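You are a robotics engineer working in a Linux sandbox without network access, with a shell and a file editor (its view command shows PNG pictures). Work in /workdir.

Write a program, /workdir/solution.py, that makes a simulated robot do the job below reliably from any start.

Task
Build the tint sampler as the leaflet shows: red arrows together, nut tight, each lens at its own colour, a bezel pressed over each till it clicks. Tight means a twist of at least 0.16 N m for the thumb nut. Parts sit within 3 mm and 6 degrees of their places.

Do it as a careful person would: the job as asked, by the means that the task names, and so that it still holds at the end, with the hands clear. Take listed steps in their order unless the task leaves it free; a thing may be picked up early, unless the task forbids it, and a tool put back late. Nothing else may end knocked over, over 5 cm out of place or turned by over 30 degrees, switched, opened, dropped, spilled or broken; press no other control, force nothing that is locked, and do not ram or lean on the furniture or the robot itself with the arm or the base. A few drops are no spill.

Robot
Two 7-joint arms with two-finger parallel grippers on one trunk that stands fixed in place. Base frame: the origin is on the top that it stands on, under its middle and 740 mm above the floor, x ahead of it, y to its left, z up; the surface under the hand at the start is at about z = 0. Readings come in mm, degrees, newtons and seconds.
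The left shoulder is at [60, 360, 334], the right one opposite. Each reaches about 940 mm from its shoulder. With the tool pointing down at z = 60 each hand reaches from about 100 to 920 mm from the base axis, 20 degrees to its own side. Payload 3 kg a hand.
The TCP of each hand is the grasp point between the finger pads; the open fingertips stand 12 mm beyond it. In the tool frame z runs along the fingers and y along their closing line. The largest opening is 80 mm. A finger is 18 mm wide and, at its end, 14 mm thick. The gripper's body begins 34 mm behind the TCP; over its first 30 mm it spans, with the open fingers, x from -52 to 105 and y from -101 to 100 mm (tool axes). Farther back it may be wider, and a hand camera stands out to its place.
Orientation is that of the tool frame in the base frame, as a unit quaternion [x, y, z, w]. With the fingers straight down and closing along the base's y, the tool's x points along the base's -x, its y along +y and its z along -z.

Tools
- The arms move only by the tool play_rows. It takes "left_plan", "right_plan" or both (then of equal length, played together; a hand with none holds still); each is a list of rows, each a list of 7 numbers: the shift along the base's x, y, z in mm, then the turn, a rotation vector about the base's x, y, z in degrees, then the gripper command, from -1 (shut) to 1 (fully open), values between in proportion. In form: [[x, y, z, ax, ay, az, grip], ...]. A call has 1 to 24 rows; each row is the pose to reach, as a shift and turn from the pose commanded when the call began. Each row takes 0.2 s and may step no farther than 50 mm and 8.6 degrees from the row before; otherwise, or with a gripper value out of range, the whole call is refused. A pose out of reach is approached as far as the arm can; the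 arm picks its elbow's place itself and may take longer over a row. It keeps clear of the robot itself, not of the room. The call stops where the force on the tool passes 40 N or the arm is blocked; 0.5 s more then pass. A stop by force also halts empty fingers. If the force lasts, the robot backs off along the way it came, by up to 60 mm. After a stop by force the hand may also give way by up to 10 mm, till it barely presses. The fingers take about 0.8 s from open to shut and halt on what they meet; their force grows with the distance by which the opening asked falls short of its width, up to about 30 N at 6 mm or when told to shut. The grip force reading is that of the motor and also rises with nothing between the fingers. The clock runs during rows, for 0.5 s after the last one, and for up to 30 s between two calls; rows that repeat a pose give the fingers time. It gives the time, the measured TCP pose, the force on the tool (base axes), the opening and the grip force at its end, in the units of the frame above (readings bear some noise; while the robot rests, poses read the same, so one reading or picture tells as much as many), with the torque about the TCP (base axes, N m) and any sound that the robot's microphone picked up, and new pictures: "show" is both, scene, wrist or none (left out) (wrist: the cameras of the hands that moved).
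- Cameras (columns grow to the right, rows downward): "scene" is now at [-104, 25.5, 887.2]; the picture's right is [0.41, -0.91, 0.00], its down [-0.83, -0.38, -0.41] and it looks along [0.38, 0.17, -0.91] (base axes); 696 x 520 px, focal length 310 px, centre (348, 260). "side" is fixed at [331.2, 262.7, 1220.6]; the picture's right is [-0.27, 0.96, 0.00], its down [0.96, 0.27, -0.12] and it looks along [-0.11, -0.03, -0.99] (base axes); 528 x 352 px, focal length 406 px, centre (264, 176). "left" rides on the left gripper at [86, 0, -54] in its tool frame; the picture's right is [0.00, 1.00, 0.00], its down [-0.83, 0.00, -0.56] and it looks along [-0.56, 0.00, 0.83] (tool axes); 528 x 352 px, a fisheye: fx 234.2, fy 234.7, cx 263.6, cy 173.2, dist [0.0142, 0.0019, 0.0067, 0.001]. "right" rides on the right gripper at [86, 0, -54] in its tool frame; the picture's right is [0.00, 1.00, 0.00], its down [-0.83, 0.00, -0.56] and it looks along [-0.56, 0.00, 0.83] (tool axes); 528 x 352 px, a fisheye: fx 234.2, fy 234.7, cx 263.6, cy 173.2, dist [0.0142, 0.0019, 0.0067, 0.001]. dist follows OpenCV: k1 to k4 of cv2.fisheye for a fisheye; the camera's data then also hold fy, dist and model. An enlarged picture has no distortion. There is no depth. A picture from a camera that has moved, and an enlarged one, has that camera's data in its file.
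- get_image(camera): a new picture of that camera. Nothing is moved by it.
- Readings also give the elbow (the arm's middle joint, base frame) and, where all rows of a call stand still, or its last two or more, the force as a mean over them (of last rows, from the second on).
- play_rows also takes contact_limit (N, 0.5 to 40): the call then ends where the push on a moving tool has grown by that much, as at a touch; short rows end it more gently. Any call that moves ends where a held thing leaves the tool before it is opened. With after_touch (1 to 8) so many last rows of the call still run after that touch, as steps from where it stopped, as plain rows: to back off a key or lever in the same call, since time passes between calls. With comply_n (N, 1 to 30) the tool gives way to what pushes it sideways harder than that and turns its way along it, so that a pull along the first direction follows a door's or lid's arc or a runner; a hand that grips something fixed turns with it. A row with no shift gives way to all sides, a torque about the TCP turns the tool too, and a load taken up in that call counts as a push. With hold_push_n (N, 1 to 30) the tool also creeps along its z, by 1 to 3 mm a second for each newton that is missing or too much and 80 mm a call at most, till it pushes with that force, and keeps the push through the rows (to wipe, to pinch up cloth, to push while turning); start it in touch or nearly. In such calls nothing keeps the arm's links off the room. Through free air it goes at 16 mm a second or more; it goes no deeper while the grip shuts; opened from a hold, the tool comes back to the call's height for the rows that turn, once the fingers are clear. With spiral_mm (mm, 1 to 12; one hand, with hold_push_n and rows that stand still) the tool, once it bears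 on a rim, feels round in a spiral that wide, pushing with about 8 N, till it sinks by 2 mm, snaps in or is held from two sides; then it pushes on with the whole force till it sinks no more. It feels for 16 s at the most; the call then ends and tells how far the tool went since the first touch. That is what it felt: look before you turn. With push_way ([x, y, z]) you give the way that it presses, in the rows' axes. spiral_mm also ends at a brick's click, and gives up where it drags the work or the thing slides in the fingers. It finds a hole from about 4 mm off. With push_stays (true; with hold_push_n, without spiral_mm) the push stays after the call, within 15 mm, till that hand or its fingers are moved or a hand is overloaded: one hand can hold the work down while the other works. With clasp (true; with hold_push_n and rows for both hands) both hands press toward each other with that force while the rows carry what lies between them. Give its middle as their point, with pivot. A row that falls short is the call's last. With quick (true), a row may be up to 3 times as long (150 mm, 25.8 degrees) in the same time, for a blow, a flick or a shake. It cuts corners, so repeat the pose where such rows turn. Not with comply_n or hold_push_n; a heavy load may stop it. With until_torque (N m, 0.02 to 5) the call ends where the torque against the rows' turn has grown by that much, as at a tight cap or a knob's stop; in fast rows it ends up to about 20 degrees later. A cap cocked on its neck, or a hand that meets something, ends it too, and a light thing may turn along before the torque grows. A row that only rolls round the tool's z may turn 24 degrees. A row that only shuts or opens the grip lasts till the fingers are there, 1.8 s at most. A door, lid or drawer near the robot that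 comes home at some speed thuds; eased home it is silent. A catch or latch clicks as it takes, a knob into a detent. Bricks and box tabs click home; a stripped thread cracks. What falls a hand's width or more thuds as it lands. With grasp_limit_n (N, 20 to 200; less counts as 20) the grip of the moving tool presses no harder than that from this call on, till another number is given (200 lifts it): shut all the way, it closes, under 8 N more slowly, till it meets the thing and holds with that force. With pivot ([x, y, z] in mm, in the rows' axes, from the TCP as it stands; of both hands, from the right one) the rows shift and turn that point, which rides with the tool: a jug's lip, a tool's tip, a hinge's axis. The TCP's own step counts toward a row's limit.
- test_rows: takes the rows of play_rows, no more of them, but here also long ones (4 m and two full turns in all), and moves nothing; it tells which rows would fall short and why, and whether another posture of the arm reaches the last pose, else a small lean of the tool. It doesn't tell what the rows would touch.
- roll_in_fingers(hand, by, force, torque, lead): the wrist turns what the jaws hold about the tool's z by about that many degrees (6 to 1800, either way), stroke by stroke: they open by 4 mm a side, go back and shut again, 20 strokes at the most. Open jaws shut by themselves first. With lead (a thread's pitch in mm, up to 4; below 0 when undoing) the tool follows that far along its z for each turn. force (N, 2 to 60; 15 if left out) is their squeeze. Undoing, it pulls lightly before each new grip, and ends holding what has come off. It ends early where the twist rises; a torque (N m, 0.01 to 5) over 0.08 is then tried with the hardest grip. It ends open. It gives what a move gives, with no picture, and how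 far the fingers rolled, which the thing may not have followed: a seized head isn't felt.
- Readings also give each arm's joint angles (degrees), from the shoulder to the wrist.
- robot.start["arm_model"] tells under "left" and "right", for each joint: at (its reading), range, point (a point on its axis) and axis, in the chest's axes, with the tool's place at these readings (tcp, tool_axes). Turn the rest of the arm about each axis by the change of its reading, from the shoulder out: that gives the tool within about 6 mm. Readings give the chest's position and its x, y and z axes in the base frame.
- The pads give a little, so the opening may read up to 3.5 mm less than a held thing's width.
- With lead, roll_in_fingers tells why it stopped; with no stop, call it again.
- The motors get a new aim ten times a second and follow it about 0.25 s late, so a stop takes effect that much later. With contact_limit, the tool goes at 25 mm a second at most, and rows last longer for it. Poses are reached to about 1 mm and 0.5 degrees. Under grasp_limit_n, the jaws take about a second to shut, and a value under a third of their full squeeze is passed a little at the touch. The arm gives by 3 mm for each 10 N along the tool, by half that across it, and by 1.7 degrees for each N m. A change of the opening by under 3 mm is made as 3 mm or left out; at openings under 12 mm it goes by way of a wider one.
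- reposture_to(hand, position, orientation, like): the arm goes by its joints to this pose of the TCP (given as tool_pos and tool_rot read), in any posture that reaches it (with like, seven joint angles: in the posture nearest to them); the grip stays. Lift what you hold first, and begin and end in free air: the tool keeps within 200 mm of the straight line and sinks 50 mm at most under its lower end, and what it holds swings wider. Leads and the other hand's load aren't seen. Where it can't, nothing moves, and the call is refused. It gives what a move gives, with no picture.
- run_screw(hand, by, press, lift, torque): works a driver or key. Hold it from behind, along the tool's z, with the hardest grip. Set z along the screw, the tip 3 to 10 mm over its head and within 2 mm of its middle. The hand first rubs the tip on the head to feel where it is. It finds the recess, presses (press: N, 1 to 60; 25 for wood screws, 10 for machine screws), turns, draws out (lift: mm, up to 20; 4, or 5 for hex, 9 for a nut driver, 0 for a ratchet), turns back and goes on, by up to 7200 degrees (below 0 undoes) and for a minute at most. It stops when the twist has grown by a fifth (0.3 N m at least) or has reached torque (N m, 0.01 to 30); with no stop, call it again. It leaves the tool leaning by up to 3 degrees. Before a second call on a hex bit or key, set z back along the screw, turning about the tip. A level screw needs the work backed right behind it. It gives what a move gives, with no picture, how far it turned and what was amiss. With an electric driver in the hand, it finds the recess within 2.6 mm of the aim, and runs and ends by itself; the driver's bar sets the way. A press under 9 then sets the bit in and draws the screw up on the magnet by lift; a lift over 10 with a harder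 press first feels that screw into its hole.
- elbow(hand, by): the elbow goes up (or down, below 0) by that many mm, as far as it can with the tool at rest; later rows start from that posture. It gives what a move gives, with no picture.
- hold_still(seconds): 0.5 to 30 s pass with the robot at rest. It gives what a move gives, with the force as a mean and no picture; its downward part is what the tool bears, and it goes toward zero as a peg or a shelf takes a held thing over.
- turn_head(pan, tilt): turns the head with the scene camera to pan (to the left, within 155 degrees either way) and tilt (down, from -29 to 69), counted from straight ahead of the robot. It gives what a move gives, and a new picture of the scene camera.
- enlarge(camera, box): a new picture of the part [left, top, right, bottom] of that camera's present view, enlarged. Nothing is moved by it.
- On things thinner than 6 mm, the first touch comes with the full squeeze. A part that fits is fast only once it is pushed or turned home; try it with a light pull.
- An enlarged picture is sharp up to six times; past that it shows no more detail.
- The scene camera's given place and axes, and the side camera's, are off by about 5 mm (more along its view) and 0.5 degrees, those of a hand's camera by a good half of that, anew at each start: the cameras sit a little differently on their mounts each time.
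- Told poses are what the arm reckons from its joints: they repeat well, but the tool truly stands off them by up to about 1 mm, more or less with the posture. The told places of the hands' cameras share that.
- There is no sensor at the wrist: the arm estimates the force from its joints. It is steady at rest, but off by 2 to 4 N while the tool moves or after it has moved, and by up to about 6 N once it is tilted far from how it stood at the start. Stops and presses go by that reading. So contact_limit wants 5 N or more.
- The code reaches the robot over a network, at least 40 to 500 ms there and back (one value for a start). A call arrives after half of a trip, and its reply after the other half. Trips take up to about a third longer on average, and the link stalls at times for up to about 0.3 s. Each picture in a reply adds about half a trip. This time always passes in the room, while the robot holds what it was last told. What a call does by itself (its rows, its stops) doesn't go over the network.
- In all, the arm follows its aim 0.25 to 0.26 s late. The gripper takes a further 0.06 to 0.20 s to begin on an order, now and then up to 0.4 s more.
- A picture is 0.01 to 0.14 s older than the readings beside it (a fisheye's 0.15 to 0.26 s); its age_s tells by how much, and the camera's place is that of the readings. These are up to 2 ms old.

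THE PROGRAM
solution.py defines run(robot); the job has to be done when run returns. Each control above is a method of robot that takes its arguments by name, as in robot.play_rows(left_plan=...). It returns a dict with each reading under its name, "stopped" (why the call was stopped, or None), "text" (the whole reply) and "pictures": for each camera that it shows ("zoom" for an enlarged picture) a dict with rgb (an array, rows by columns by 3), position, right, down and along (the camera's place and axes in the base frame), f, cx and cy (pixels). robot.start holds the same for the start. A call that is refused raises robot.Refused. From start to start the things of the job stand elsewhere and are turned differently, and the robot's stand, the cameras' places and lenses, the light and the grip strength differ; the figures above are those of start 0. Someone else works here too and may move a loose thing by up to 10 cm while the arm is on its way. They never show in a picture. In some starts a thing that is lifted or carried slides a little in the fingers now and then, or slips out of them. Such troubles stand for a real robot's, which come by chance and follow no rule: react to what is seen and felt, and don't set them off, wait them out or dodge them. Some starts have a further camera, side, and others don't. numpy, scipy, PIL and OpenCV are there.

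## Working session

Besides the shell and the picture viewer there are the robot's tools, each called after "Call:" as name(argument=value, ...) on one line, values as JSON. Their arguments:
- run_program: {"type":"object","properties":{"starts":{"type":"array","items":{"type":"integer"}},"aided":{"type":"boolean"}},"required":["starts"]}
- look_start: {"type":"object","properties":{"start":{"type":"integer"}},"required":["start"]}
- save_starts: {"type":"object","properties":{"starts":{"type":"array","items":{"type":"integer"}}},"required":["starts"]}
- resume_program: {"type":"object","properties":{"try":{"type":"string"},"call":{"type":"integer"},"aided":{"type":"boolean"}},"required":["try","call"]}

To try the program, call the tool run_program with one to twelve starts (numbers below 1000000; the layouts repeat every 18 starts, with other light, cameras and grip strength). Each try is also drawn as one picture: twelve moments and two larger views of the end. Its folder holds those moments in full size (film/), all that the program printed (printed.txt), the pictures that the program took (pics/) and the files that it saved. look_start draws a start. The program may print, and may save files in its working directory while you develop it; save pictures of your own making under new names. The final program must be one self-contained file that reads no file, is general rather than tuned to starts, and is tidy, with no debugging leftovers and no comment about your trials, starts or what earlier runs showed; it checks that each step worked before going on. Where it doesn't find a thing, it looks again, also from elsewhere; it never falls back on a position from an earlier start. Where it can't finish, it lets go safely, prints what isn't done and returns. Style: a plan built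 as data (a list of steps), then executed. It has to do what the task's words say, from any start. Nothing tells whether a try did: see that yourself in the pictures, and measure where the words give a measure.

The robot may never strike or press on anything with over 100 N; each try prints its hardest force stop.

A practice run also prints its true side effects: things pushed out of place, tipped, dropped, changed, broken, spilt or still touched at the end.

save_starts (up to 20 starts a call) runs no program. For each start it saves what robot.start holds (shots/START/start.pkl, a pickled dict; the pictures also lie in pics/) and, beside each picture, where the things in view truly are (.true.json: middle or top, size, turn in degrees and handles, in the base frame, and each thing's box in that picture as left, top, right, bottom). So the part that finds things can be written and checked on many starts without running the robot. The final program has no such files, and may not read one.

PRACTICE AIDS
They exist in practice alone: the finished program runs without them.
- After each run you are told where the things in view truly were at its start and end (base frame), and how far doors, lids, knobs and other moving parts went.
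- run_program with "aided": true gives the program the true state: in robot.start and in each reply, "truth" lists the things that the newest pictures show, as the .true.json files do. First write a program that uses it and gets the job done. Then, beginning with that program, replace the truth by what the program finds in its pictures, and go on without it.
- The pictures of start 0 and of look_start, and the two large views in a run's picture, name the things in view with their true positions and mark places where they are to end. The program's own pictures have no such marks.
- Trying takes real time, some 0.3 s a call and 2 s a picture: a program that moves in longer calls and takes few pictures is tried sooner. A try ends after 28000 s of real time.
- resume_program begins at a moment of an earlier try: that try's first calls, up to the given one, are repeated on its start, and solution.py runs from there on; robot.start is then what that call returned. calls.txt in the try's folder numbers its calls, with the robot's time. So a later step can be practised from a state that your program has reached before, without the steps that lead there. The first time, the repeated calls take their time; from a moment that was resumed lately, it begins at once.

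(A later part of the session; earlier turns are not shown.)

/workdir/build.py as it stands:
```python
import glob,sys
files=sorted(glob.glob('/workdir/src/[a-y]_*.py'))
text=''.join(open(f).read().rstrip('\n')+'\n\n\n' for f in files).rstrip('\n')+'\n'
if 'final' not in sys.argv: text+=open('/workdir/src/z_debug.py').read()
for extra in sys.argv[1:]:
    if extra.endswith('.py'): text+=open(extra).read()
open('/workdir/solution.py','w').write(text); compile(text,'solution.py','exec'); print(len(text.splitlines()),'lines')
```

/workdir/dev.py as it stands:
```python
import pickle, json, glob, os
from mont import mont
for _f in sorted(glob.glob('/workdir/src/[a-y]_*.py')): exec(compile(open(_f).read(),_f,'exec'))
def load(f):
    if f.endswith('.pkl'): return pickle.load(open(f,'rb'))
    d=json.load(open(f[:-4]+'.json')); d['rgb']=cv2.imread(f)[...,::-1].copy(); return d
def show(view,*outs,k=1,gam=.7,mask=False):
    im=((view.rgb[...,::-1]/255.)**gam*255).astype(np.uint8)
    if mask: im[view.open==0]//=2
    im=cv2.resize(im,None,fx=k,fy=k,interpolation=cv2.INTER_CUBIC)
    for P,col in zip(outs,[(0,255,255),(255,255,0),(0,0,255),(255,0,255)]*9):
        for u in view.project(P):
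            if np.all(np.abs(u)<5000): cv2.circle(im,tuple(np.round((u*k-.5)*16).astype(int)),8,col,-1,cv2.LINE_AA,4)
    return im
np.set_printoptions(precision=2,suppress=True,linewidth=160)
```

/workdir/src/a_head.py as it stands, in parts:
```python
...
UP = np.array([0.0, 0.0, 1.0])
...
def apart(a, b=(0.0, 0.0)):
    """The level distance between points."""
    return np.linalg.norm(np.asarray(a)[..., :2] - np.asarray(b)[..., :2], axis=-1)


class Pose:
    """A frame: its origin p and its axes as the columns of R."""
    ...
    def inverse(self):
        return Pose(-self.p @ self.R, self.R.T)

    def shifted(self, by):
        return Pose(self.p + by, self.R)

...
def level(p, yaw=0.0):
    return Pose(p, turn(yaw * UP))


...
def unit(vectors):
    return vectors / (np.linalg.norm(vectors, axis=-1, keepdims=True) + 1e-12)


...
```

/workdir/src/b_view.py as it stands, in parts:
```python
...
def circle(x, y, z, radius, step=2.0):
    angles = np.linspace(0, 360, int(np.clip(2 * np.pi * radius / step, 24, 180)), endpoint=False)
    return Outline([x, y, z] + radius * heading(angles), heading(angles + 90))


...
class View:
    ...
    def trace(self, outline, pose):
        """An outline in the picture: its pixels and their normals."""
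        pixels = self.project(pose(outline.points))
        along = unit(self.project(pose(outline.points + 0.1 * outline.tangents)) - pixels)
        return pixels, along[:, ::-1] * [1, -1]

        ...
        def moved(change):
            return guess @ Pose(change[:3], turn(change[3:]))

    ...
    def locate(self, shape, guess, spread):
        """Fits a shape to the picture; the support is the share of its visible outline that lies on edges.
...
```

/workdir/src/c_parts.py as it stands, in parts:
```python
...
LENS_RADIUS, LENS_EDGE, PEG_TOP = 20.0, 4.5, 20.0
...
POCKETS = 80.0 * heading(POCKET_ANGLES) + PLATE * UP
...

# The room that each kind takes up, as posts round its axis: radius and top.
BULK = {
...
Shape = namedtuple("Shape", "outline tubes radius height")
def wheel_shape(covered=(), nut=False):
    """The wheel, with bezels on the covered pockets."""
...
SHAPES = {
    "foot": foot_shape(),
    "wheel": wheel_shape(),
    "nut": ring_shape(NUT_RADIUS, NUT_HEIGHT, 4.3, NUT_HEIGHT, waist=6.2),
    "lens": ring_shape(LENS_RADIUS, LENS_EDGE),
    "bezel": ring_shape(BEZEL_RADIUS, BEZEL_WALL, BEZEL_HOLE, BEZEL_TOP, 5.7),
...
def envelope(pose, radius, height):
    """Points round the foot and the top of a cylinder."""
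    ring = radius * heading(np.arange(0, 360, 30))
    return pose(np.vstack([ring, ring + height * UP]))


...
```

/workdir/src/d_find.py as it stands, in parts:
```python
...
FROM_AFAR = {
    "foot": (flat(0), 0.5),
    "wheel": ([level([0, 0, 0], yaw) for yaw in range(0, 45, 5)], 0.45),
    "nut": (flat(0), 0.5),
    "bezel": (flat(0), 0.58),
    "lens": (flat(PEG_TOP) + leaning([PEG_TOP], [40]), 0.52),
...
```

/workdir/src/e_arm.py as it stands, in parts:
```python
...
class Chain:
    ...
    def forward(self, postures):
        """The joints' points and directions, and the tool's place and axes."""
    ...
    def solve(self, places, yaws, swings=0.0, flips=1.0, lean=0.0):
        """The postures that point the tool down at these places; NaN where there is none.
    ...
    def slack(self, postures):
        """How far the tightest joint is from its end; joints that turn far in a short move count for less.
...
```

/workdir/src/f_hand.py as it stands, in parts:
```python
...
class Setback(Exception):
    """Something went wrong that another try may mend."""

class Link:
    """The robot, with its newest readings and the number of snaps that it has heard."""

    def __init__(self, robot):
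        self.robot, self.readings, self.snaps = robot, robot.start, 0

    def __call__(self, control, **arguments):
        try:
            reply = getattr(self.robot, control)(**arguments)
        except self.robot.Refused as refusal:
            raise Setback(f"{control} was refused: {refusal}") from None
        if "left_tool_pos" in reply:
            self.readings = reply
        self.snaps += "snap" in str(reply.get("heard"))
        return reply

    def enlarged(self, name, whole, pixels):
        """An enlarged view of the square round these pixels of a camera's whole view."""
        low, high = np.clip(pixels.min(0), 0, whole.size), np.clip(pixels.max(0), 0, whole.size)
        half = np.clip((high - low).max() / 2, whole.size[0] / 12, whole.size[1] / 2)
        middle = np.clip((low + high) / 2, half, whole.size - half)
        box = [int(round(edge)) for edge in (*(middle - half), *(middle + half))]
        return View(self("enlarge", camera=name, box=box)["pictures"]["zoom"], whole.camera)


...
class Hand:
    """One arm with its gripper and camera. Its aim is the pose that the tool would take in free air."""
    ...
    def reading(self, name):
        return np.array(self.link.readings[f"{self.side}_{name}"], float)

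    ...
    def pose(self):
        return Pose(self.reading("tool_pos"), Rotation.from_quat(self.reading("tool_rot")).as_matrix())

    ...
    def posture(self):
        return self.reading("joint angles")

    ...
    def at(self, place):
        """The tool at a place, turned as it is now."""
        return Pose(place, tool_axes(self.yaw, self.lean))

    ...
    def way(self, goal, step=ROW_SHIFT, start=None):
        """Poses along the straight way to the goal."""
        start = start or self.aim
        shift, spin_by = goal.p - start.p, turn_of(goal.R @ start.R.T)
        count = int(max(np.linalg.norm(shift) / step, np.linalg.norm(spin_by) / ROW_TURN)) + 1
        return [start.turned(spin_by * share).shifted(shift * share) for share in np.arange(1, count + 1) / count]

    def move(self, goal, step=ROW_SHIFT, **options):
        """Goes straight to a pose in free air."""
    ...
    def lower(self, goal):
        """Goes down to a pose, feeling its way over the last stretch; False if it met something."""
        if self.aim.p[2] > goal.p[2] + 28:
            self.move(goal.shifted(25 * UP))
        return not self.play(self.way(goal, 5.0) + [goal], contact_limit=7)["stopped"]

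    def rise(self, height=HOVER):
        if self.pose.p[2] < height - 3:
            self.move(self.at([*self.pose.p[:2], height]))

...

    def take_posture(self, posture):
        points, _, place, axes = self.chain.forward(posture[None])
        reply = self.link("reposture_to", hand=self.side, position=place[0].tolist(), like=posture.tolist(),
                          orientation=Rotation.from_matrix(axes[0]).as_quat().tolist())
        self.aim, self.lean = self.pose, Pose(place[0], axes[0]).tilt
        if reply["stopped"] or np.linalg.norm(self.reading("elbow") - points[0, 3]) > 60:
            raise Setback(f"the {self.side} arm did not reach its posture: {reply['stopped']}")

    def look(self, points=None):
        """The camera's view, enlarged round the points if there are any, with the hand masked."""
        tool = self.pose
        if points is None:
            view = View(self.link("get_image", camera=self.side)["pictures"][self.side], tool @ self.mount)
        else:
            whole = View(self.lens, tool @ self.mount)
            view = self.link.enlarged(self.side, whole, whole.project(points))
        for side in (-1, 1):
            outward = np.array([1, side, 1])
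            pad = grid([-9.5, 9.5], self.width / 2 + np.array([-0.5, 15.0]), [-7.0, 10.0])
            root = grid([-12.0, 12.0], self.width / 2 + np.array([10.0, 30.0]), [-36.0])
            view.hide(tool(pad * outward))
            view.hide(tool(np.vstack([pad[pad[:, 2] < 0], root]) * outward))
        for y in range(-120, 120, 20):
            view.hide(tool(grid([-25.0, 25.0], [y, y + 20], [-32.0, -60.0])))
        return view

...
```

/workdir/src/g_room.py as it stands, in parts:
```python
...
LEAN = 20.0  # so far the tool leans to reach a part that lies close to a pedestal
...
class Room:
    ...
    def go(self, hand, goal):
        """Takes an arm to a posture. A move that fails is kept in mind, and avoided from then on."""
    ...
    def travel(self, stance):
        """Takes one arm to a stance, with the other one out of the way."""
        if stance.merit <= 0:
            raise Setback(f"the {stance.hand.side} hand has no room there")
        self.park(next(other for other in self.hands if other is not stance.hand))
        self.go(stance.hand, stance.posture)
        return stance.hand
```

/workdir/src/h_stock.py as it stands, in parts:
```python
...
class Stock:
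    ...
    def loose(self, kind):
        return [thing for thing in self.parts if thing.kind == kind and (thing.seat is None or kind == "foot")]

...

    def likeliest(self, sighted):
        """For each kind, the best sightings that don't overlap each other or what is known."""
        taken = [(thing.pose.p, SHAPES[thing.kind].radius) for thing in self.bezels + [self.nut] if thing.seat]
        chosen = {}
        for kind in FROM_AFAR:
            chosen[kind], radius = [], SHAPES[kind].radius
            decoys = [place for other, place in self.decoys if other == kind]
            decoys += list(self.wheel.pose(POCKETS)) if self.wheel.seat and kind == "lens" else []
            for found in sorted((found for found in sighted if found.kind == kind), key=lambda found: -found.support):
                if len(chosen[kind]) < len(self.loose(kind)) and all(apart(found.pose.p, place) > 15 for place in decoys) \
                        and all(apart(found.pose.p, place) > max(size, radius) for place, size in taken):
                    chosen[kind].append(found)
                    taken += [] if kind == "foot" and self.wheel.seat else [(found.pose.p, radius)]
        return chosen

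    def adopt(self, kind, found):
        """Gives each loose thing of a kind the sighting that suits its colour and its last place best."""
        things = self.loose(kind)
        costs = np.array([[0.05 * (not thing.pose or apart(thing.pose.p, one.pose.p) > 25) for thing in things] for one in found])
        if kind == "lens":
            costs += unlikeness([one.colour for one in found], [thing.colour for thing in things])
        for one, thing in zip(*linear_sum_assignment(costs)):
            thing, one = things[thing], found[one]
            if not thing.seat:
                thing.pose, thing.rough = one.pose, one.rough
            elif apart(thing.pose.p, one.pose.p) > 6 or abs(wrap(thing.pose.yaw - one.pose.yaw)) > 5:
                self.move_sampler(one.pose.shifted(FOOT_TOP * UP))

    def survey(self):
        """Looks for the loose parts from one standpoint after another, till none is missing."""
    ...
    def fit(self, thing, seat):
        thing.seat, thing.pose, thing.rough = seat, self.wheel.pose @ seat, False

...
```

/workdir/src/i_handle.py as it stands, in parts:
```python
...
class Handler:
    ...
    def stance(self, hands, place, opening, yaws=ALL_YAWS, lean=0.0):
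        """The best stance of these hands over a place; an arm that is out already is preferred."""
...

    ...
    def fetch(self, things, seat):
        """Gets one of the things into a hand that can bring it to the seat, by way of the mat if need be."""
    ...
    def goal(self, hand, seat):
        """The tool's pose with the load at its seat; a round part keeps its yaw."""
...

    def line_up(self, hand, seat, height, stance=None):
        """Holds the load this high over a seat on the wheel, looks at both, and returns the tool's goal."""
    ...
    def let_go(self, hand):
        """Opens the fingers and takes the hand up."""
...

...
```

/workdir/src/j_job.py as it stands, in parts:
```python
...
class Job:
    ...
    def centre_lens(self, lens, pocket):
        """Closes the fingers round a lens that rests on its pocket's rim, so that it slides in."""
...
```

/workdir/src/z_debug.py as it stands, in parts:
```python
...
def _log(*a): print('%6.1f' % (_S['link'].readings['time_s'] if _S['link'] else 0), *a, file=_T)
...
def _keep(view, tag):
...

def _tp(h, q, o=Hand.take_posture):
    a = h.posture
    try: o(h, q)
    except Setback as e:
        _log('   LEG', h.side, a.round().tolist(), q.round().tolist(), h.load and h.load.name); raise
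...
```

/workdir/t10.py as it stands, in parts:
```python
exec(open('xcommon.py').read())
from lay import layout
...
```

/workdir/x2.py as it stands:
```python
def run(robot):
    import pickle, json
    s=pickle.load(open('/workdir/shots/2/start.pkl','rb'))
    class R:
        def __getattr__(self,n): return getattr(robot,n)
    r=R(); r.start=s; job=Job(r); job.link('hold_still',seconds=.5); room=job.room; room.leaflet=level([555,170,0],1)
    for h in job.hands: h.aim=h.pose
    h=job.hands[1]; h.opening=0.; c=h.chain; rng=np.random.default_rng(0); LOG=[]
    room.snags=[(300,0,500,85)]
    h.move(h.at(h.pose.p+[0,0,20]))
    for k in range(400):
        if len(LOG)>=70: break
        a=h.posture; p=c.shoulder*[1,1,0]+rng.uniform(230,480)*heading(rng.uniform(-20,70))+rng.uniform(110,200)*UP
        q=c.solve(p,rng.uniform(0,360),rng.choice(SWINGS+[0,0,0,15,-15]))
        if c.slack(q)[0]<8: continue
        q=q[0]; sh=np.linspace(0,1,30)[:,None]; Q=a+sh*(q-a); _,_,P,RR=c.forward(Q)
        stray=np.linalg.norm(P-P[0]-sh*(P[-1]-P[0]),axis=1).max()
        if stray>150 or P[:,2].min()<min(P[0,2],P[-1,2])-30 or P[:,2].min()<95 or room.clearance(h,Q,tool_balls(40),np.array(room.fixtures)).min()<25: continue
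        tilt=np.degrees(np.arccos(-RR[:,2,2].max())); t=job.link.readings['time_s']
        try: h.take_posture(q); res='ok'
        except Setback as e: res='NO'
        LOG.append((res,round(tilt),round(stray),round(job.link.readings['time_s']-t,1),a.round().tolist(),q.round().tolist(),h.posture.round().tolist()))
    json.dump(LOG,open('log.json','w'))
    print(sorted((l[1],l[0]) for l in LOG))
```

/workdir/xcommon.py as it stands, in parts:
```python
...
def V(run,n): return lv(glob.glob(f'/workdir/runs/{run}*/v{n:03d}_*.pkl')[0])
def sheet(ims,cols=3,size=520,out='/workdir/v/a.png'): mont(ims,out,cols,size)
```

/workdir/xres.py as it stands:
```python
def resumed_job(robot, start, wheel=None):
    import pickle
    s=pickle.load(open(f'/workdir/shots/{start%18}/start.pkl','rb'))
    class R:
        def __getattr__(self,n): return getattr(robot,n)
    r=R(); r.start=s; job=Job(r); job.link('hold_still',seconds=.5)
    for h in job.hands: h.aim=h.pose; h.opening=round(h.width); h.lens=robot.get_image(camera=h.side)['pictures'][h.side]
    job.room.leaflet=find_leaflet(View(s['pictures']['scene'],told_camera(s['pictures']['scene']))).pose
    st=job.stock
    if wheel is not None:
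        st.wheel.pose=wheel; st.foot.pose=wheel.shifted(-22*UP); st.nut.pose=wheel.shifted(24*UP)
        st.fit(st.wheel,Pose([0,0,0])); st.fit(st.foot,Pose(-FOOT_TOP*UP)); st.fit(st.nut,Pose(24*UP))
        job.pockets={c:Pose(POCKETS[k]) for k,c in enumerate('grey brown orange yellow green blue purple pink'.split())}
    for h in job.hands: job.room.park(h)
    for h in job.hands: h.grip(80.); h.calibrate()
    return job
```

Call:
resume_program(try="030_start38", call=249)

```text
start 38: the program ran to its end; ended at 453 s after 2 calls; force stops 0; side effects: none; picture: runs/031_start38/film.png
truly, at the start (base frame, mm): sampler foot middle [340.0, 180.0, 29.0], turned -90.0 degrees; lens wheel middle [403.0, 507.0, 12.0], turned 179.0 degrees; tinted lens disc middle [300.0, -85.0, 23.0], turned -90.0 degrees; tinted lens disc middle [227.0, -151.0, 23.0], turned -88.0 degrees; tinted lens disc middle [301.0, -226.0, 23.0], turned -88.0 degrees; tinted lens disc middle [238.0, -11.0, 23.0], turned -113.0 degrees; tinted lens disc middle [227.0, -228.0, 23.0], turned -94.0 degrees; tinted lens disc middle [296.0, -158.0, 23.0], turned -81.0 degrees; tinted lens disc middle [230.0, -85.0, 23.0], turned -99.0 degrees; tinted lens disc middle [300.0, -15.0, 23.0], turned -90.0 degrees; thumb nut middle [455.0, 336.0, 8.0], turned -85.0 degrees; bezel ring middle [399.0, 6.0, 5.0], turned -5.0 degrees; bezel ring middle [129.0, 68.0, 5.0], turned -114.0 degrees; bezel ring middle [401.0, -324.0, 5.0], turned 94.0 degrees; bezel ring middle [399.0, -107.0, 5.0], turned 165.0 degrees; bezel ring middle [490.0, -15.0, 5.0], turned 155.0 degrees
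truly, at the end (base frame, mm): sampler foot middle [339.0, 180.0, 29.0], turned -90.0 degrees; lens wheel middle [340.0, 180.0, 34.0], turned -90.0 degrees; tinted lens disc middle [300.0, -85.0, 23.0], turned -90.0 degrees; tinted lens disc middle [227.0, -151.0, 23.0], turned -88.0 degrees; tinted lens disc middle [370.0, 106.0, 29.0], turned -148.0 degrees; tinted lens disc middle [414.0, 149.0, 29.0], turned -112.0 degrees; tinted lens disc middle [227.0, -228.0, 23.0], turned -94.0 degrees; tinted lens disc middle [296.0, -158.0, 23.0], turned -81.0 degrees; tinted lens disc middle [230.0, -85.0, 23.0], turned -99.0 degrees; tinted lens disc middle [300.0, -15.0, 23.0], turned -90.0 degrees; thumb nut middle [339.0, 180.0, 54.0], turned -57.0 degrees; bezel ring middle [399.0, 6.0, 5.0], turned -5.0 degrees; bezel ring middle [129.0, 68.0, 5.0], turned -114.0 degrees; bezel ring middle [401.0, -324.0, 5.0], turned 94.0 degrees; bezel ring middle [399.0, -107.0, 5.0], turned 165.0 degrees; bezel ring middle [490.0, -15.0, 5.0], turned 155.0 degrees
[]
```

```bash
cd /workdir && tail -9 runs/030_start38/calls.txt; cat runs/031_start38/trace.txt runs/031_start38/calls.txt | tail -4
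```

```text
243 438.1 s enlarge
244 441.2 s reposture_to
245 444.6 s reposture_to
246 445.9 s play_rows
247 446.2 s enlarge
248 447.9 s play_rows
249 449.9 s play_rows
250 451.8 s play_rows
251 453.2 s play_rows
248 447.9 s play_rows
249 449.9 s play_rows
250 451.2 s hold_still
251 452.8 s play_rows
```

Call:
resume_program(try="030_start38", call=251)

```text
start 38: the program ran to its end; ended at 474 s after 72 calls; force stops 0; side effects: ts brown is still touched; picture: runs/032_start38/film.png
truly, at the start (base frame, mm): sampler foot middle [340.0, 180.0, 29.0], turned -90.0 degrees; lens wheel middle [403.0, 507.0, 12.0], turned 179.0 degrees; tinted lens disc middle [300.0, -85.0, 23.0], turned -90.0 degrees; tinted lens disc middle [227.0, -151.0, 23.0], turned -88.0 degrees; tinted lens disc middle [301.0, -226.0, 23.0], turned -88.0 degrees; tinted lens disc middle [238.0, -11.0, 23.0], turned -113.0 degrees; tinted lens disc middle [227.0, -228.0, 23.0], turned -94.0 degrees; tinted lens disc middle [296.0, -158.0, 23.0], turned -81.0 degrees; tinted lens disc middle [230.0, -85.0, 23.0], turned -99.0 degrees; tinted lens disc middle [300.0, -15.0, 23.0], turned -90.0 degrees; thumb nut middle [455.0, 336.0, 8.0], turned -85.0 degrees; bezel ring middle [399.0, 6.0, 5.0], turned -5.0 degrees; bezel ring middle [129.0, 68.0, 5.0], turned -114.0 degrees; bezel ring middle [401.0, -324.0, 5.0], turned 94.0 degrees; bezel ring middle [399.0, -107.0, 5.0], turned 165.0 degrees; bezel ring middle [490.0, -15.0, 5.0], turned 155.0 degrees
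truly, at the end (base frame, mm): sampler foot middle [339.0, 180.0, 29.0], turned -90.0 degrees; lens wheel middle [340.0, 180.0, 34.0], turned -90.0 degrees; tinted lens disc middle [300.0, -85.0, 23.0], turned -90.0 degrees; tinted lens disc middle [226.0, -151.0, 100.0], turned -88.0 degrees; tinted lens disc middle [370.0, 106.0, 29.0], turned -148.0 degrees; tinted lens disc middle [414.0, 149.0, 29.0], turned -112.0 degrees; tinted lens disc middle [227.0, -228.0, 23.0], turned -94.0 degrees; tinted lens disc middle [296.0, -158.0, 23.0], turned -81.0 degrees; tinted lens disc middle [230.0, -85.0, 23.0], turned -99.0 degrees; tinted lens disc middle [300.0, -15.0, 23.0], turned -90.0 degrees; thumb nut middle [339.0, 180.0, 54.0], turned -57.0 degrees; bezel ring middle [399.0, 6.0, 5.0], turned -5.0 degrees; bezel ring middle [129.0, 68.0, 5.0], turned -114.0 degrees; bezel ring middle [401.0, -324.0, 5.0], turned 94.0 degrees; bezel ring middle [399.0, -107.0, 5.0], turned 165.0 degrees; bezel ring middle [490.0, -15.0, 5.0], turned 155.0 degrees
[(19, 'NO'), (19, 'NO'), (19, 'NO'), (19, 'NO'), (20, 'NO'), (20, 'NO'), (21, 'NO'), (21, 'NO'), (21, 'NO'), (21, 'NO'), (21, 'NO'), (21, 'NO'), (22, 'NO'), (22, 'NO'), (22, 'NO'), (22, 'NO'), (22, 'NO'), (22, 'NO'), (22, 'NO'), (22, 'NO'), (22, 'NO'), (22, 'NO'), (22, 'NO'), (22, 'NO'), (23, 'NO'), (23, 'NO'), (23, 'NO'), (23, 'NO'), (23, 'NO'), (23, 'NO'), (23, 'NO'), (23, 'NO'), (23, 'NO'), (23, 'NO'), (23, 'NO'), (23, 'NO'), (24, 'NO'), (24, 'NO'), (24, 'NO'), (24, 'NO'), (24, 'NO'), (24, 'NO'), (24, 'NO'), (24, 'NO'), (24, 'NO'), (24, 'NO'), (25, 'NO'), (25, 'NO'), (25, 'NO'), (25, 'NO'), (25, 'NO'), (25, 'NO'), (26, 'NO'), (26, 'NO'), (26, 'NO'), (26, 'NO'), (26, 'NO'), (26, 'NO'), (27, 'NO'), (28, 'NO'), (30,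 'NO'), (30, 'NO'), (30, 'NO'), (31, 'NO'), (31, 'NO'), (33, 'NO'), (33, 'NO'), (34, 'NO'), (35, 'NO'), (35, 'NO')]
```

```bash
cd /workdir && python - <<'E'
s=open('x2.py').read()
s=s[:s.index("    for k in range(400):")]+'''    def leg(q,tag):
        a=h.posture; sh=np.linspace(0,1,30)[:,None]; _,_,P,RR=c.forward(a+sh*(q-a)); z=RR[:,:,2]
        dev=np.degrees(np.arccos((unit(z[0]+sh*(z[-1]-z[0]))*z).sum(1).clip(-1,1))).max(); tl=np.degrees(np.arccos(-z[:,2])); t=job.link.readings['time_s']
        try: h.take_posture(q); res='ok'
        except Setback as e: res='NO'
        print(tag,res,'tilt %.0f %.0f %.0f dev %.1f dt %.1f'%(tl[0],tl.max(),tl[-1],dev,job.link.readings['time_s']-t),'err',np.abs(h.posture-q).max().round()); return res=='ok'
    a=h.posture; b=c.solve([307,105,110],h.yaw+60)[0]; print(a,b)
    leg(a+[8,0,0,0,0,0,0],'j1'); leg(a,'back')
    for d in (5,12,25): 
        if leg(a+[0,0,0,0,0,d,0],'j6 %d'%d): leg(a,'back')
    for s_ in (1,.8,.6,.5,.4,.3,.2,.1):
        if leg(a+s_*(b-a),'share %.1f'%s_): break
    m=h.posture
    for s_ in (1,.8,.6,.5,.4,.3,.2,.1):
        if leg(m+s_*(b-m),'share %.1f'%s_): break
    leg(b,'end')
    for sw in (10,20,30,45):
      for p in ([330,-200,120],[450,-300,200]):
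        q=c.solve(p,h.yaw,sw)[0]
        if c.slack(q[None])[0]>3 and leg(q,'swing %d'%sw): leg(b,'back')
'''
open('x2.py','w').write(s)
E
python build.py x2.py
```

```text
1680 lines
```

Call:
resume_program(try="030_start38", call=251)

```text
start 38: the program ran to its end; ended at 499 s after 30 calls; force stops 0; side effects: ts brown is still touched; picture: runs/033_start38/film.png
truly, at the start (base frame, mm): sampler foot middle [340.0, 180.0, 29.0], turned -90.0 degrees; lens wheel middle [403.0, 507.0, 12.0], turned 179.0 degrees; tinted lens disc middle [300.0, -85.0, 23.0], turned -90.0 degrees; tinted lens disc middle [227.0, -151.0, 23.0], turned -88.0 degrees; tinted lens disc middle [301.0, -226.0, 23.0], turned -88.0 degrees; tinted lens disc middle [238.0, -11.0, 23.0], turned -113.0 degrees; tinted lens disc middle [227.0, -228.0, 23.0], turned -94.0 degrees; tinted lens disc middle [296.0, -158.0, 23.0], turned -81.0 degrees; tinted lens disc middle [230.0, -85.0, 23.0], turned -99.0 degrees; tinted lens disc middle [300.0, -15.0, 23.0], turned -90.0 degrees; thumb nut middle [455.0, 336.0, 8.0], turned -85.0 degrees; bezel ring middle [399.0, 6.0, 5.0], turned -5.0 degrees; bezel ring middle [129.0, 68.0, 5.0], turned -114.0 degrees; bezel ring middle [401.0, -324.0, 5.0], turned 94.0 degrees; bezel ring middle [399.0, -107.0, 5.0], turned 165.0 degrees; bezel ring middle [490.0, -15.0, 5.0], turned 155.0 degrees
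truly, at the end (base frame, mm): sampler foot middle [339.0, 180.0, 29.0], turned -90.0 degrees; lens wheel middle [340.0, 180.0, 34.0], turned -90.0 degrees; tinted lens disc middle [300.0, -85.0, 23.0], turned -90.0 degrees; tinted lens disc middle [307.0, 105.0, 100.0], turned -28.0 degrees; tinted lens disc middle [370.0, 106.0, 29.0], turned -148.0 degrees; tinted lens disc middle [414.0, 149.0, 29.0], turned -112.0 degrees; tinted lens disc middle [227.0, -228.0, 23.0], turned -94.0 degrees; tinted lens disc middle [296.0, -158.0, 23.0], turned -81.0 degrees; tinted lens disc middle [230.0, -85.0, 23.0], turned -99.0 degrees; tinted lens disc middle [300.0, -15.0, 23.0], turned -90.0 degrees; thumb nut middle [339.0, 180.0, 54.0], turned -57.0 degrees; bezel ring middle [399.0, 6.0, 5.0], turned -5.0 degrees; bezel ring middle [129.0, 68.0, 5.0], turned -114.0 degrees; bezel ring middle [401.0, -324.0, 5.0], turned 94.0 degrees; bezel ring middle [399.0, -107.0, 5.0], turned 165.0 degrees; bezel ring middle [490.0, -15.0, 5.0], turned 155.0 degrees
[  -7.4   16.3   68.9  151.5  144.5  -26.9 -131.8] [ 62.03  17.95   0.   132.23   0.    29.82 -42.99]
j1 ok tilt 0 0 0 dev 0.0 dt 1.1 err 2.0
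back ok tilt 0 0 0 dev 0.0 dt 1.2 err 3.0
j6 5 ok tilt 0 5 5 dev 0.1 dt 1.1 err 4.0
back ok tilt 5 5 0 dev 0.1 dt 1.2 err 4.0
j6 12 ok tilt 0 12 12 dev 0.2 dt 1.2 err 6.0
back ok tilt 12 12 0 dev 0.3 dt 1.3 err 3.0
j6 25 ok tilt 0 25 25 dev 0.3 dt 1.5 err 9.0
back ok tilt 25 25 0 dev 1.0 dt 1.6 err 4.0
share 1.0 NO tilt 0 25 0 dev 25.5 dt 0.0 err 141.0
share 0.8 NO tilt 0 25 17 dev 17.9 dt 0.0 err 112.0
share 0.6 NO tilt 0 26 25 dev 10.8 dt 0.0 err 83.0
share 0.5 NO tilt 0 26 26 dev 7.6 dt 0.0 err 68.0
share 0.4 NO tilt 0 24 24 dev 4.8 dt 0.0 err 54.0
share 0.3 ok tilt 0 21 21 dev 2.6 dt 3.1 err 8.0
share 1.0 NO tilt 21 27 0 dev 16.7 dt 0.0 err 109.0
share 0.8 NO tilt 21 27 13 dev 11.0 dt 0.0 err 87.0
share 0.6 NO tilt 21 27 22 dev 6.4 dt 0.0 err 65.0
share 0.5 NO tilt 21 27 25 dev 4.5 dt 0.0 err 54.0
share 0.4 ok tilt 21 27 26 dev 2.9 dt 2.9 err 1.0
end ok tilt 26 26 0 dev 7.2 dt 2.5 err 2.0
swing 10 ok tilt 0 5 0 dev 4.6 dt 2.9 err 2.0
back ok tilt 0 4 0 dev 4.0 dt 2.2 err 1.0
swing 20 ok tilt 0 8 0 dev 8.1 dt 2.7 err 2.0
back ok tilt 0 7 0 dev 7.4 dt 3.4 err 1.0
swing 30 ok tilt 0 11 0 dev 11.0 dt 3.1 err 2.0
back ok tilt 0 10 0 dev 10.3 dt 3.1 err 1.0
swing 45 ok tilt 0 15 0 dev 15.1 dt 3.7 err 4.0
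back ok tilt 0 14 0 dev 14.4 dt 3.6 err 2.0
```

```bash
cd /workdir && cat > ed.py <<'E'
def sub(p,*pairs):
    p='/workdir/'+p; s=open(p).read()
    for a,b in pairs:
        assert s.count(a)==1,(p,a,s.count(a)); s=s.replace(a,b)
    open(p,'w').write(s)
def cut(p,start,end,new):
    p='/workdir/'+p; s=open(p).read(); a=s.index(start); b=s.index(end,a+1) if end else len(s)
    open(p,'w').write(s[:a]+new+s[b:])
E
python - <<'E'
from ed import *
sub('src/f_hand.py',
('''class Link:''','''class Refusal(Setback):
    """The robot would not do a call; nothing has moved."""


class Link:'''),
('raise Setback(f"{control} was refused','raise Refusal(f"{control} was refused'),
('''            self.move(self.at([*self.pose.p[:2], height]))''','''            self.move(Pose([*self.pose.p[:2], height], self.pose.R))'''))
cut('src/f_hand.py','    def take_posture','    def look','''    def take_posture(self, posture, splits=3):
        """Goes by the joints to a posture; in shorter legs if the robot refuses the whole way."""
        points, _, place, axes = self.chain.forward(posture[None])
        try:
            reply = self.link("reposture_to", hand=self.side, position=place[0].tolist(), like=posture.tolist(),
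                              orientation=Rotation.from_matrix(axes[0]).as_quat().tolist())
        except Refusal:
            if not splits:
                raise
            self.take_posture((self.posture + posture) / 2, splits - 1)
            return self.take_posture(posture, splits - 1)
        self.aim = self.pose
        if reply["stopped"] or np.linalg.norm(self.reading("elbow") - points[0, 3]) > 60:
            raise Setback(f"the {self.side} arm did not reach its posture: {reply['stopped']}")

''')
sub('src/g_room.py',('''        self.go(stance.hand, stance.posture)
''','''        self.go(stance.hand, stance.posture)
        stance.hand.lean = LEAN * (stance.hand.pose.tilt > LEAN / 2)
'''))
cut('src/h_stock.py','    def likeliest','    def adopt','''    def likeliest(self, sighted):
        """For each kind, the best sightings that are no decoys and don't overlap what is known or each other."""
        mounted = self.wheel.seat is not None
        taken = [(thing.pose.p, SHAPES[thing.kind].radius) for thing in self.parts if thing.seat and thing.kind in SMALL]
        chosen = {kind: [] for kind in FROM_AFAR}
        for kind, best in chosen.items():
            radius = SHAPES[kind].radius
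            decoys = [place for other, place in self.decoys if other == kind]
            decoys += list(self.wheel.pose(POCKETS)) if mounted and kind == "lens" else []
            for found in sorted((found for found in sighted if found.kind == kind), key=lambda found: -found.support):
                free = all(apart(found.pose.p, place) > max(size, radius) for place, size in taken) or kind == "foot"
                if free and len(best) < len(self.loose(kind)) and all(apart(found.pose.p, at) > 15 for at in decoys):
                    best.append(found)
                    taken += [(found.pose.p, radius)] * (kind in SMALL or not mounted)
        return chosen

''')
sub('src/c_parts.py',('''# The room that each kind''','''SMALL = ("nut", "lens", "bezel")

# The room that each kind'''))
sub('src/z_debug.py',('def _tp(h, q, o=Hand.take_posture):','def _tp(h, q, *s, o=Hand.take_posture):'),('try: o(h, q)','try: o(h, q, *s)'))
E
cat > x2.py <<'E'
def run(robot):
    job=resumed_job(robot,38,level([339.7,180.1,22.9],179.9)); st,H=job.stock,job.handler
    for c in('yellow','orange'): st.lenses[c].pose=st.wheel.pose; st.fit(st.lenses[c],job.pockets[c])
    st.survey(); out=[]
    for c,off in (('brown',[2,0]),('grey',[0,2.2]),('pink',[-1.6,-1.6]),('purple',[3,-3]),('blue',[0,-1.6]),('green',[-4,1])):
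        lens,seat=st.lenses[c],job.pockets[c]
        hand,_=H.fetch([lens],st.wheel.pose@seat); goal=H.line_up(hand,seat,30).shifted([*off,0])
        hand.lower(goal.shifted(4.2*UP)); H.let_go(hand); pocket=st.wheel.pose@seat; lens.pose=pocket
        for stage in range(2):
            for k in range(3):
                job.room.travel(H.stance([hand],[*pocket.p[:2],90],80,[hand.yaw+100*(k>0)]))
                v=hand.look(envelope(pocket,50,5))
                tr=[t for t in robot.get_image(camera=hand.side)['truth'] if 'lens disc' in t['name'] and apart(t['centre'],pocket.p)<15]
                _log('VIEW',c,stage,_keep(v,c),pocket.p,[(t['centre']) for t in tr])
            if stage==0:
                lens.pose=pocket.shifted([*off,0]); hand=job.centre_lens(lens,pocket)
        st.fit(lens,seat)
E
python build.py xres.py x2.py
```

```text
1698 lines
```

Call:
resume_program(try="029_start38", call=177, aided=true)

```text
start 38: the program ran to its end; ended at 744 s after 273 calls; force stops 0; side effects: none; picture: runs/034_start38/film.png
truly, at the start (base frame, mm): sampler foot middle [340.0, 180.0, 29.0], turned -90.0 degrees; lens wheel middle [403.0, 507.0, 12.0], turned 179.0 degrees; tinted lens disc middle [300.0, -85.0, 23.0], turned -90.0 degrees; tinted lens disc middle [227.0, -151.0, 23.0], turned -88.0 degrees; tinted lens disc middle [301.0, -226.0, 23.0], turned -88.0 degrees; tinted lens disc middle [238.0, -11.0, 23.0], turned -113.0 degrees; tinted lens disc middle [227.0, -228.0, 23.0], turned -94.0 degrees; tinted lens disc middle [296.0, -158.0, 23.0], turned -81.0 degrees; tinted lens disc middle [230.0, -85.0, 23.0], turned -99.0 degrees; tinted lens disc middle [300.0, -15.0, 23.0], turned -90.0 degrees; thumb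 nut middle [455.0, 336.0, 8.0], turned -85.0 degrees; bezel ring middle [399.0, 6.0, 5.0], turned -5.0 degrees; bezel ring middle [129.0, 68.0, 5.0], turned -114.0 degrees; bezel ring middle [401.0, -324.0, 5.0], turned 94.0 degrees; bezel ring middle [399.0, -107.0, 5.0], turned 165.0 degrees; bezel ring middle [490.0, -15.0, 5.0], turned 155.0 degrees
truly, at the end (base frame, mm): sampler foot middle [339.0, 180.0, 29.0], turned -90.0 degrees; lens wheel middle [340.0, 180.0, 34.0], turned -89.0 degrees; tinted lens disc middle [267.0, 148.0, 29.0], turned 31.0 degrees; tinted lens disc middle [311.0, 106.0, 29.0], turned -105.0 degrees; tinted lens disc middle [372.0, 107.0, 29.0], turned -147.0 degrees; tinted lens disc middle [415.0, 151.0, 29.0], turned -111.0 degrees; tinted lens disc middle [412.0, 216.0, 31.0], turned -64.0 degrees; tinted lens disc middle [369.0, 255.0, 29.0], turned 3.0 degrees; tinted lens disc middle [310.0, 251.0, 31.0], turned -65.0 degrees; tinted lens disc middle [265.0, 209.0, 29.0], turned -61.0 degrees; thumb nut middle [339.0, 180.0, 54.0], turned -57.0 degrees; bezel ring middle [399.0, 6.0, 5.0], turned -5.0 degrees; bezel ring middle [129.0, 68.0, 5.0], turned -114.0 degrees; bezel ring middle [401.0, -324.0, 5.0], turned 94.0 degrees; bezel ring middle [399.0, -107.0, 5.0], turned 165.0 degrees; bezel ring middle [490.0, -15.0, 5.0], turned 155.0 degrees
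```

```bash
cd /workdir && grep "VIEW\|SETB\|round\|LEG\|!" runs/034_start38/trace.txt | cut -c1-200 | sed 's/  */ /g'
```

```text
 356.7 round {'foot': [0.86], 'bezel': [0.8, 0.79, 0.78, 0.78, 0.78, 0.76, 0.76, 0.74], 'lens': [0.9, 0.88, 0.76, 0.74, 0.72, 0.71]}
 388.4 VIEW brown 0 v003_brown [308.71 105.94 26.9 ] [[309.0, 106.0, 29.0]]
 392.5 VIEW brown 0 v004_brown [308.71 105.94 26.9 ] [[309.0, 106.0, 29.0]]
 396.6 VIEW brown 0 v005_brown [308.71 105.94 26.9 ] [[309.0, 106.0, 29.0]]
 410.4 VIEW brown 1 v006_brown [308.71 105.94 26.9 ] [[309.0, 106.0, 29.0]]
 414.5 VIEW brown 1 v007_brown [308.71 105.94 26.9 ] [[309.0, 106.0, 29.0]]
 422.4 VIEW brown 1 v008_brown [308.71 105.94 26.9 ] [[309.0, 106.0, 29.0]]
 435.7 SETBACK reposture_to was refused: it found no way there; nothing moved call 57
 439.2 SETBACK reposture_to was refused: it found no way there; nothing moved call 58
 439.2 SETBACK reposture_to was refused: it found no way there; nothing moved call 58
 452.0 VIEW grey 0 v011_grey [265.83 149.2 27.47] [[265.0, 152.0, 31.0]]
 456.1 VIEW grey 0 v012_grey [265.83 149.2 27.47] [[265.0, 152.0, 31.0]]
 460.2 VIEW grey 0 v013_grey [265.83 149.2 27.47] [[265.0, 152.0, 31.0]]
 471.7 VIEW grey 1 v014_grey [265.83 149.2 27.47] [[265.0, 149.0, 29.0]]
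 475.8 VIEW grey 1 v015_grey [265.83 149.2 27.47] [[265.0, 149.0, 29.0]]
 483.5 VIEW grey 1 v016_grey [265.83 149.2 27.47] [[265.0, 149.0, 29.0]]
 496.8 SETBACK reposture_to was refused: it found no way there; nothing moved call 92
 500.0 SETBACK reposture_to was refused: it found no way there; nothing moved call 93
 513.2 VIEW pink 0 v019_pink [265.91 210.22 27.3 ] [[266.0, 211.0, 29.0]]
 517.3 VIEW pink 0 v020_pink [265.91 210.22 27.3 ] [[266.0, 211.0, 29.0]]
 521.4 VIEW pink 0 v021_pink [265.91 210.22 27.3 ] [[266.0, 211.0, 29.0]]
 532.8 VIEW pink 1 v022_pink [265.91 210.22 27.3 ] [[266.0, 211.0, 29.0]]
 542.6 VIEW pink 1 v023_pink [265.91 210.22 27.3 ] [[266.0, 211.0, 29.0]]
 552.2 VIEW pink 1 v024_pink [265.91 210.22 27.3 ] [[266.0, 211.0, 29.0]]
 566.4 SETBACK reposture_to was refused: it found no way there; nothing moved call 129
 569.6 SETBACK reposture_to was refused: it found no way there; nothing moved call 130
 583.8 VIEW purple 0 v027_purple [309.57 253.48 27.27] [[312.0, 251.0, 31.0]]
 593.4 VIEW purple 0 v028_purple [309.57 253.48 27.27] [[312.0, 251.0, 31.0]]
 597.4 VIEW purple 0 v029_purple [309.57 253.48 27.27] [[312.0, 251.0, 31.0]]
 609.3 VIEW purple 1 v030_purple [309.57 253.48 27.27] [[308.0, 251.0, 31.0]]
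 613.4 VIEW purple 1 v031_purple [309.57 253.48 27.27] [[308.0, 251.0, 31.0]]
 623.1 VIEW purple 1 v032_purple [309.57 253.48 27.27] [[308.0, 251.0, 31.0]]
 647.7 VIEW blue 0 v035_blue [367.59 255.48 26.48] [[368.0, 255.0, 29.0]]
 655.1 VIEW blue 0 v036_blue [367.59 255.48 26.48] [[368.0, 255.0, 29.0]]
 662.6 VIEW blue 0 v037_blue [367.59 255.48 26.48] [[368.0, 255.0, 29.0]]
 674.6 VIEW blue 1 v038_blue [367.59 255.48 26.48] [[367.0, 256.0, 29.0]]
 678.7 VIEW blue 1 v039_blue [367.59 255.48 26.48] [[367.0, 256.0, 29.0]]
 682.8 VIEW blue 1 v040_blue [367.59 255.48 26.48] [[367.0, 256.0, 29.0]]
 703.8 VIEW green 0 v043_green [411.82 213.48 27.41] [[408.0, 215.0, 31.0]]
 708.0 VIEW green 0 v044_green [411.82 213.48 27.41] [[408.0, 215.0, 31.0]]
 716.2 VIEW green 0 v045_green [411.82 213.48 27.41] [[408.0, 215.0, 31.0]]
 727.1 ! call 219 play_rows stopped in row 1 (left hand): the held thing left the tool; the commanded pose is now the measured one None
 730.6 VIEW green 1 v046_green [411.82 213.48 27.41] [[412.0, 216.0, 31.0]]
 734.7 VIEW green 1 v047_green [411.82 213.48 27.41] [[412.0, 216.0, 31.0]]
 742.8 VIEW green 1 v048_green [411.82 213.48 27.41] [[412.0, 216.0, 31.0]]
```

```bash
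cd /workdir && cat > t17.py <<'E'
exec(open('xcommon.py').read())
import re
W0=level([339.7,180.1,22.9],179.9); names='grey brown orange yellow green blue purple pink'.split()
TOP=Shape(circle(0,0,LENS_EDGE,LENS_RADIUS,1.0),[],LENS_RADIUS,LENS_EDGE)
def test(v,pocket):
    o=[]
    for sh in (SHAPES['lens'],TOP):
        a=v.locate(sh,pocket.shifted(.4*UP),np.array([.35,.35,.4,.2,.2,.01]))
        b=v.locate(sh,pocket.shifted(2*UP),np.array([2.2,2.2,.5,4,4,.01]))
        o.append('%.2f %s | %.2f %s t%.1f'%(a.support,pocket.inverse()(a.pose.p).round(1),b.support,pocket.inverse()(b.pose.p).round(1),b.pose.tilt))
    return ' || '.join(o)
ims=[]
for l in open('runs/034_start38/trace.txt'):
    m=re.search(r'VIEW (\w+) (\d) v(\d+)\S+ \[.*?\] \[\[(.*)\]\]',l)
    if m:
        v=V('034',int(m[3])); W=v.locate(wheel_shape((),True),W0,np.array([3,3,.8,.1,.1,1.5])); Wp=level(W.pose.p,W.pose.yaw); k=names.index(m[1]); pocket=Wp@Pose(POCKETS[k])
        print(m[1][:4],m[3],'T' if m[4].endswith('31.0') else 's','%.2f'%W.support,test(v,pocket))
        if int(m[3]) in (3,11,12,14,15,30): ims.append(show(v))
sheet(ims)
E
python t17.py
```

```text
brow 003 s 0.78 0.83 [ 0.3 -0.1  0.4] | 0.77 [-0.7 -0.5  2. ] t1.7 || 0.78 [ 0.1 -0.2  0.5] | 0.87 [-1.2 -1.4  2.2] t2.5
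brow 004 s 0.80 0.78 [0.1 0.1 0.4] | 0.73 [ 1.6 -1.   1.9] t2.3 || 0.68 [0.3 0.1 0.5] | 0.88 [ 1.  -1.9  2.4] t2.4
brow 005 s 0.71 0.79 [ 0.  -0.2  0.4] | 0.72 [1.  0.5 1.8] t1.3 || 0.66 [ 0.4 -0.2  0.5] | 0.82 [1.2 0.6 2. ] t1.4
brow 006 s 0.82 0.76 [-0.2  0.   0.3] | 0.76 [-0.2 -1.7  1.8] t2.5 || 0.81 [-0.3 -0.1  0.4] | 0.92 [ 0.1 -2.2  2.2] t2.3
brow 007 s 0.74 0.74 [-0.  -0.3  0.6] | 0.80 [1.2 0.1 2.1] t1.9 || 0.79 [ 0.1 -0.3  0.6] | 0.86 [1.3 0.1 2.2] t2.0
brow 008 s 0.80 0.81 [-0.1 -0.4  0.3] | 0.80 [-0.5  0.6  1.8] t2.7 || 0.86 [-0.2 -0.3  0.3] | 0.84 [-2.2  1.8  1.7] t3.9
grey 011 T 0.80 0.64 [-0.1 -0.   0.5] | 0.86 [ 0.4 -2.8  2. ] t6.4 || 0.59 [-0.1 -0.2  0.5] | 0.81 [ 1.8 -2.9  1.6] t2.0
grey 012 T 0.81 0.69 [ 0.1 -0.2  0.4] | 0.90 [ 0.7 -3.   2.2] t6.4 || 0.58 [0.4 0.  0.4] | 0.98 [ 0.7 -3.   2.2] t6.4
grey 013 T 0.79 0.65 [0.1 0.1 0.4] | 0.84 [ 0.9 -2.8  2.1] t6.1 || 0.59 [-0.  -0.1  0.5] | 0.92 [ 0.9 -2.8  2.1] t6.1
grey 014 s 0.86 0.80 [ 0.3 -0.1  0.5] | 0.75 [-0.9  0.6  2.1] t2.7 || 0.74 [ 0.3 -0.1  0.5] | 0.82 [-2.2  1.5  1.8] t3.8
grey 015 s 0.82 0.90 [0.4 0.2 0.2] | 0.71 [ 0.7 -2.6  1.6] t3.8 || 0.88 [0.3 0.1 0.2] | 0.85 [ 0.6 -2.9  1.8] t3.9
grey 016 s 0.83 0.84 [-0.   0.   0.3] | 0.80 [0.8 0.3 1.7] t1.6 || 0.95 [0.1 0.  0.3] | 0.90 [2.1 0.6 2.3] t3.1
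pink 019 s 0.75 0.88 [-0.2  0.2  0.4] | 0.88 [-0.  -0.1  0.9] t0.7 || 0.98 [-0.2  0.2  0.4] | 0.98 [ 0.1 -0.3  1.2] t0.7
pink 020 s 0.79 0.83 [-0.3 -0.   0.4] | 0.83 [0.1 0.3 1.1] t0.8 || 0.98 [-0.2  0.   0.4] | 0.99 [0.2 0.4 1.2] t0.8
pink 021 s 0.78 0.85 [-0.   0.   0.3] | 0.74 [-1.4  1.2  1.7] t2.3 || 0.96 [-0.   0.   0.3] | 0.87 [-1.4  1.2  1.7] t2.3
pink 022 s 0.78 0.85 [-0.1 -0.1  0.3] | 0.75 [-0.9  1.5  1.7] t2.3 || 0.96 [-0.1 -0.1  0.3] | 0.98 [-0.4  0.5  1.2] t1.0
pink 023 s 0.73 0.87 [0.  0.1 0.3] | 0.73 [-1.4 -1.1  1.7] t2.8 || 0.98 [-0.   0.1  0.3] | 0.98 [-0.6 -0.3  1.2] t1.0
pink 024 s 0.70 0.89 [-0.2  0.2  0.4] | 0.93 [ 0.1 -0.1  1.1] t0.8 || 0.98 [-0.2  0.1  0.5] | 0.86 [ 1.2 -1.1  1.8] t3.5
purp 027 T 0.61 0.45 [0.2 0.1 0.5] | 0.96 [-3.1  3.7  2.2] t11.1 || 0.31 [ 0.3 -0.1  0.4] | 0.99 [-3.1  3.6  2.3] t11.2
purp 028 T 0.62 0.52 [-0.1  0.   0.4] | 0.94 [-3.5  3.3  2.3] t10.9 || 0.37 [0.1 0.3 0.4] | 1.00 [-3.4  3.3  2.3] t10.9
purp 029 T 0.58 0.48 [0.  0.  0.4] | 0.63 [-2.8  2.3  2.3] t6.8 || 0.53 [-0.  -0.1  0.3] | 0.76 [-3.3  4.2  1.9] t5.7
purp 030 T 0.57 0.39 [-1.2  0.   0.8] | 0.97 [-2.6  2.2  2.1] t8.4 || 0.30 [-1.  -0.1  0.7] | 0.99 [-2.6  2.2  2.2] t8.4
purp 031 T 0.60 0.53 [-0.   0.   0.4] | 0.97 [-2.1  2.3  2. ] t8.4 || 0.60 [ 0.2 -0.   0.4] | 1.00 [-2.1  2.3  2.1] t8.4
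purp 032 T 0.62 0.44 [0.2 0.2 0.6] | 0.95 [-2.3  2.8  2.1] t8.7 || 0.27 [ 0.6 -0.4  0.3] | 0.98 [-2.3  2.8  2.2] t8.7
blue 035 s 0.55 0.91 [-0.3  0.3  0.5] | 0.89 [-0.   0.5  1.1] t0.4 || 0.97 [-0.3  0.3  0.6] | 0.98 [0.2 0.6 1.3] t0.5
blue 036 s 0.70 0.83 [-0.2  0.   0.2] | 0.74 [-1.3  1.8  2. ] t2.3 || 0.98 [-0.2  0.   0.2] | 0.86 [-1.3  1.8  2. ] t2.2
blue 037 s 0.63 0.85 [-0.2  0.3  0.3] | 0.77 [-1.4 -1.2  1.8] t3.0 || 0.99 [-0.3  0.3  0.3] | 0.90 [-0.9 -0.2  1.4] t1.0
blue 038 s 0.64 0.80 [ 0.1 -0.5  0.3] | 0.71 [-1.7 -0.7  1.7] t2.8 || 0.98 [ 0.1 -0.5  0.3] | 0.98 [-0.6 -0.6  1.2] t0.8
blue 039 s 0.70 0.82 [-0.1 -0.3  0.3] | 0.74 [ 0.5 -2.1  1.9] t1.9 || 0.99 [-0.1 -0.3  0.3] | 1.00 [ 0.2 -1.   1.3] t1.0
blue 040 s 0.63 0.97 [-0.  -0.5  0.5] | 0.94 [ 0.4 -0.3  1.1] t0.6 || 0.99 [ 0.  -0.5  0.6] | 0.99 [ 0.5 -0.2  1.2] t0.7
gree 043 T 0.57 0.49 [0.2 0.1 0.4] | 0.99 [ 3.9 -1.4  1.9] t11.4 || 0.62 [0.1 0.2 0.4] | 0.81 [ 4.8 -2.5  1.9] t5.9
gree 044 T 0.57 0.43 [-0.1 -0.   0.4] | 0.98 [ 4. -2.  2.] t11.6 || 0.36 [-0.3  0.4  0.4] | 0.98 [ 4. -2.  2.] t11.6
gree 045 T 0.59 0.49 [ 0.  -0.1  0.5] | 0.93 [ 4.3 -1.8  2.1] t11.6 || 0.38 [-0.5 -0.5  0.4] | 1.00 [ 4.3 -1.8  2.2] t11.5
gree 046 T 0.59 0.56 [-0.1 -0.2  0.5] | 0.66 [ 1.2 -4.7  2. ] t2.6 || 0.66 [ 0.  -0.2  0.5] | 0.81 [ 1.2 -4.7  2.1] t2.7
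gree 047 T 0.66 0.50 [-0.2 -0.1  0.5] | 0.92 [ 1.  -3.6  2. ] t8.1 || 0.53 [0.2 0.8 0.3] | 0.77 [ 2.2 -3.4  2. ] t7.0
gree 048 T 0.56 0.43 [-0.1 -0.3  0.6] | 0.92 [ 1.3 -3.8  2.1] t8.1 || 0.38 [ 0.2 -0.8  1. ] | 1.00 [ 1.3 -3.7  2.2] t8.1
```

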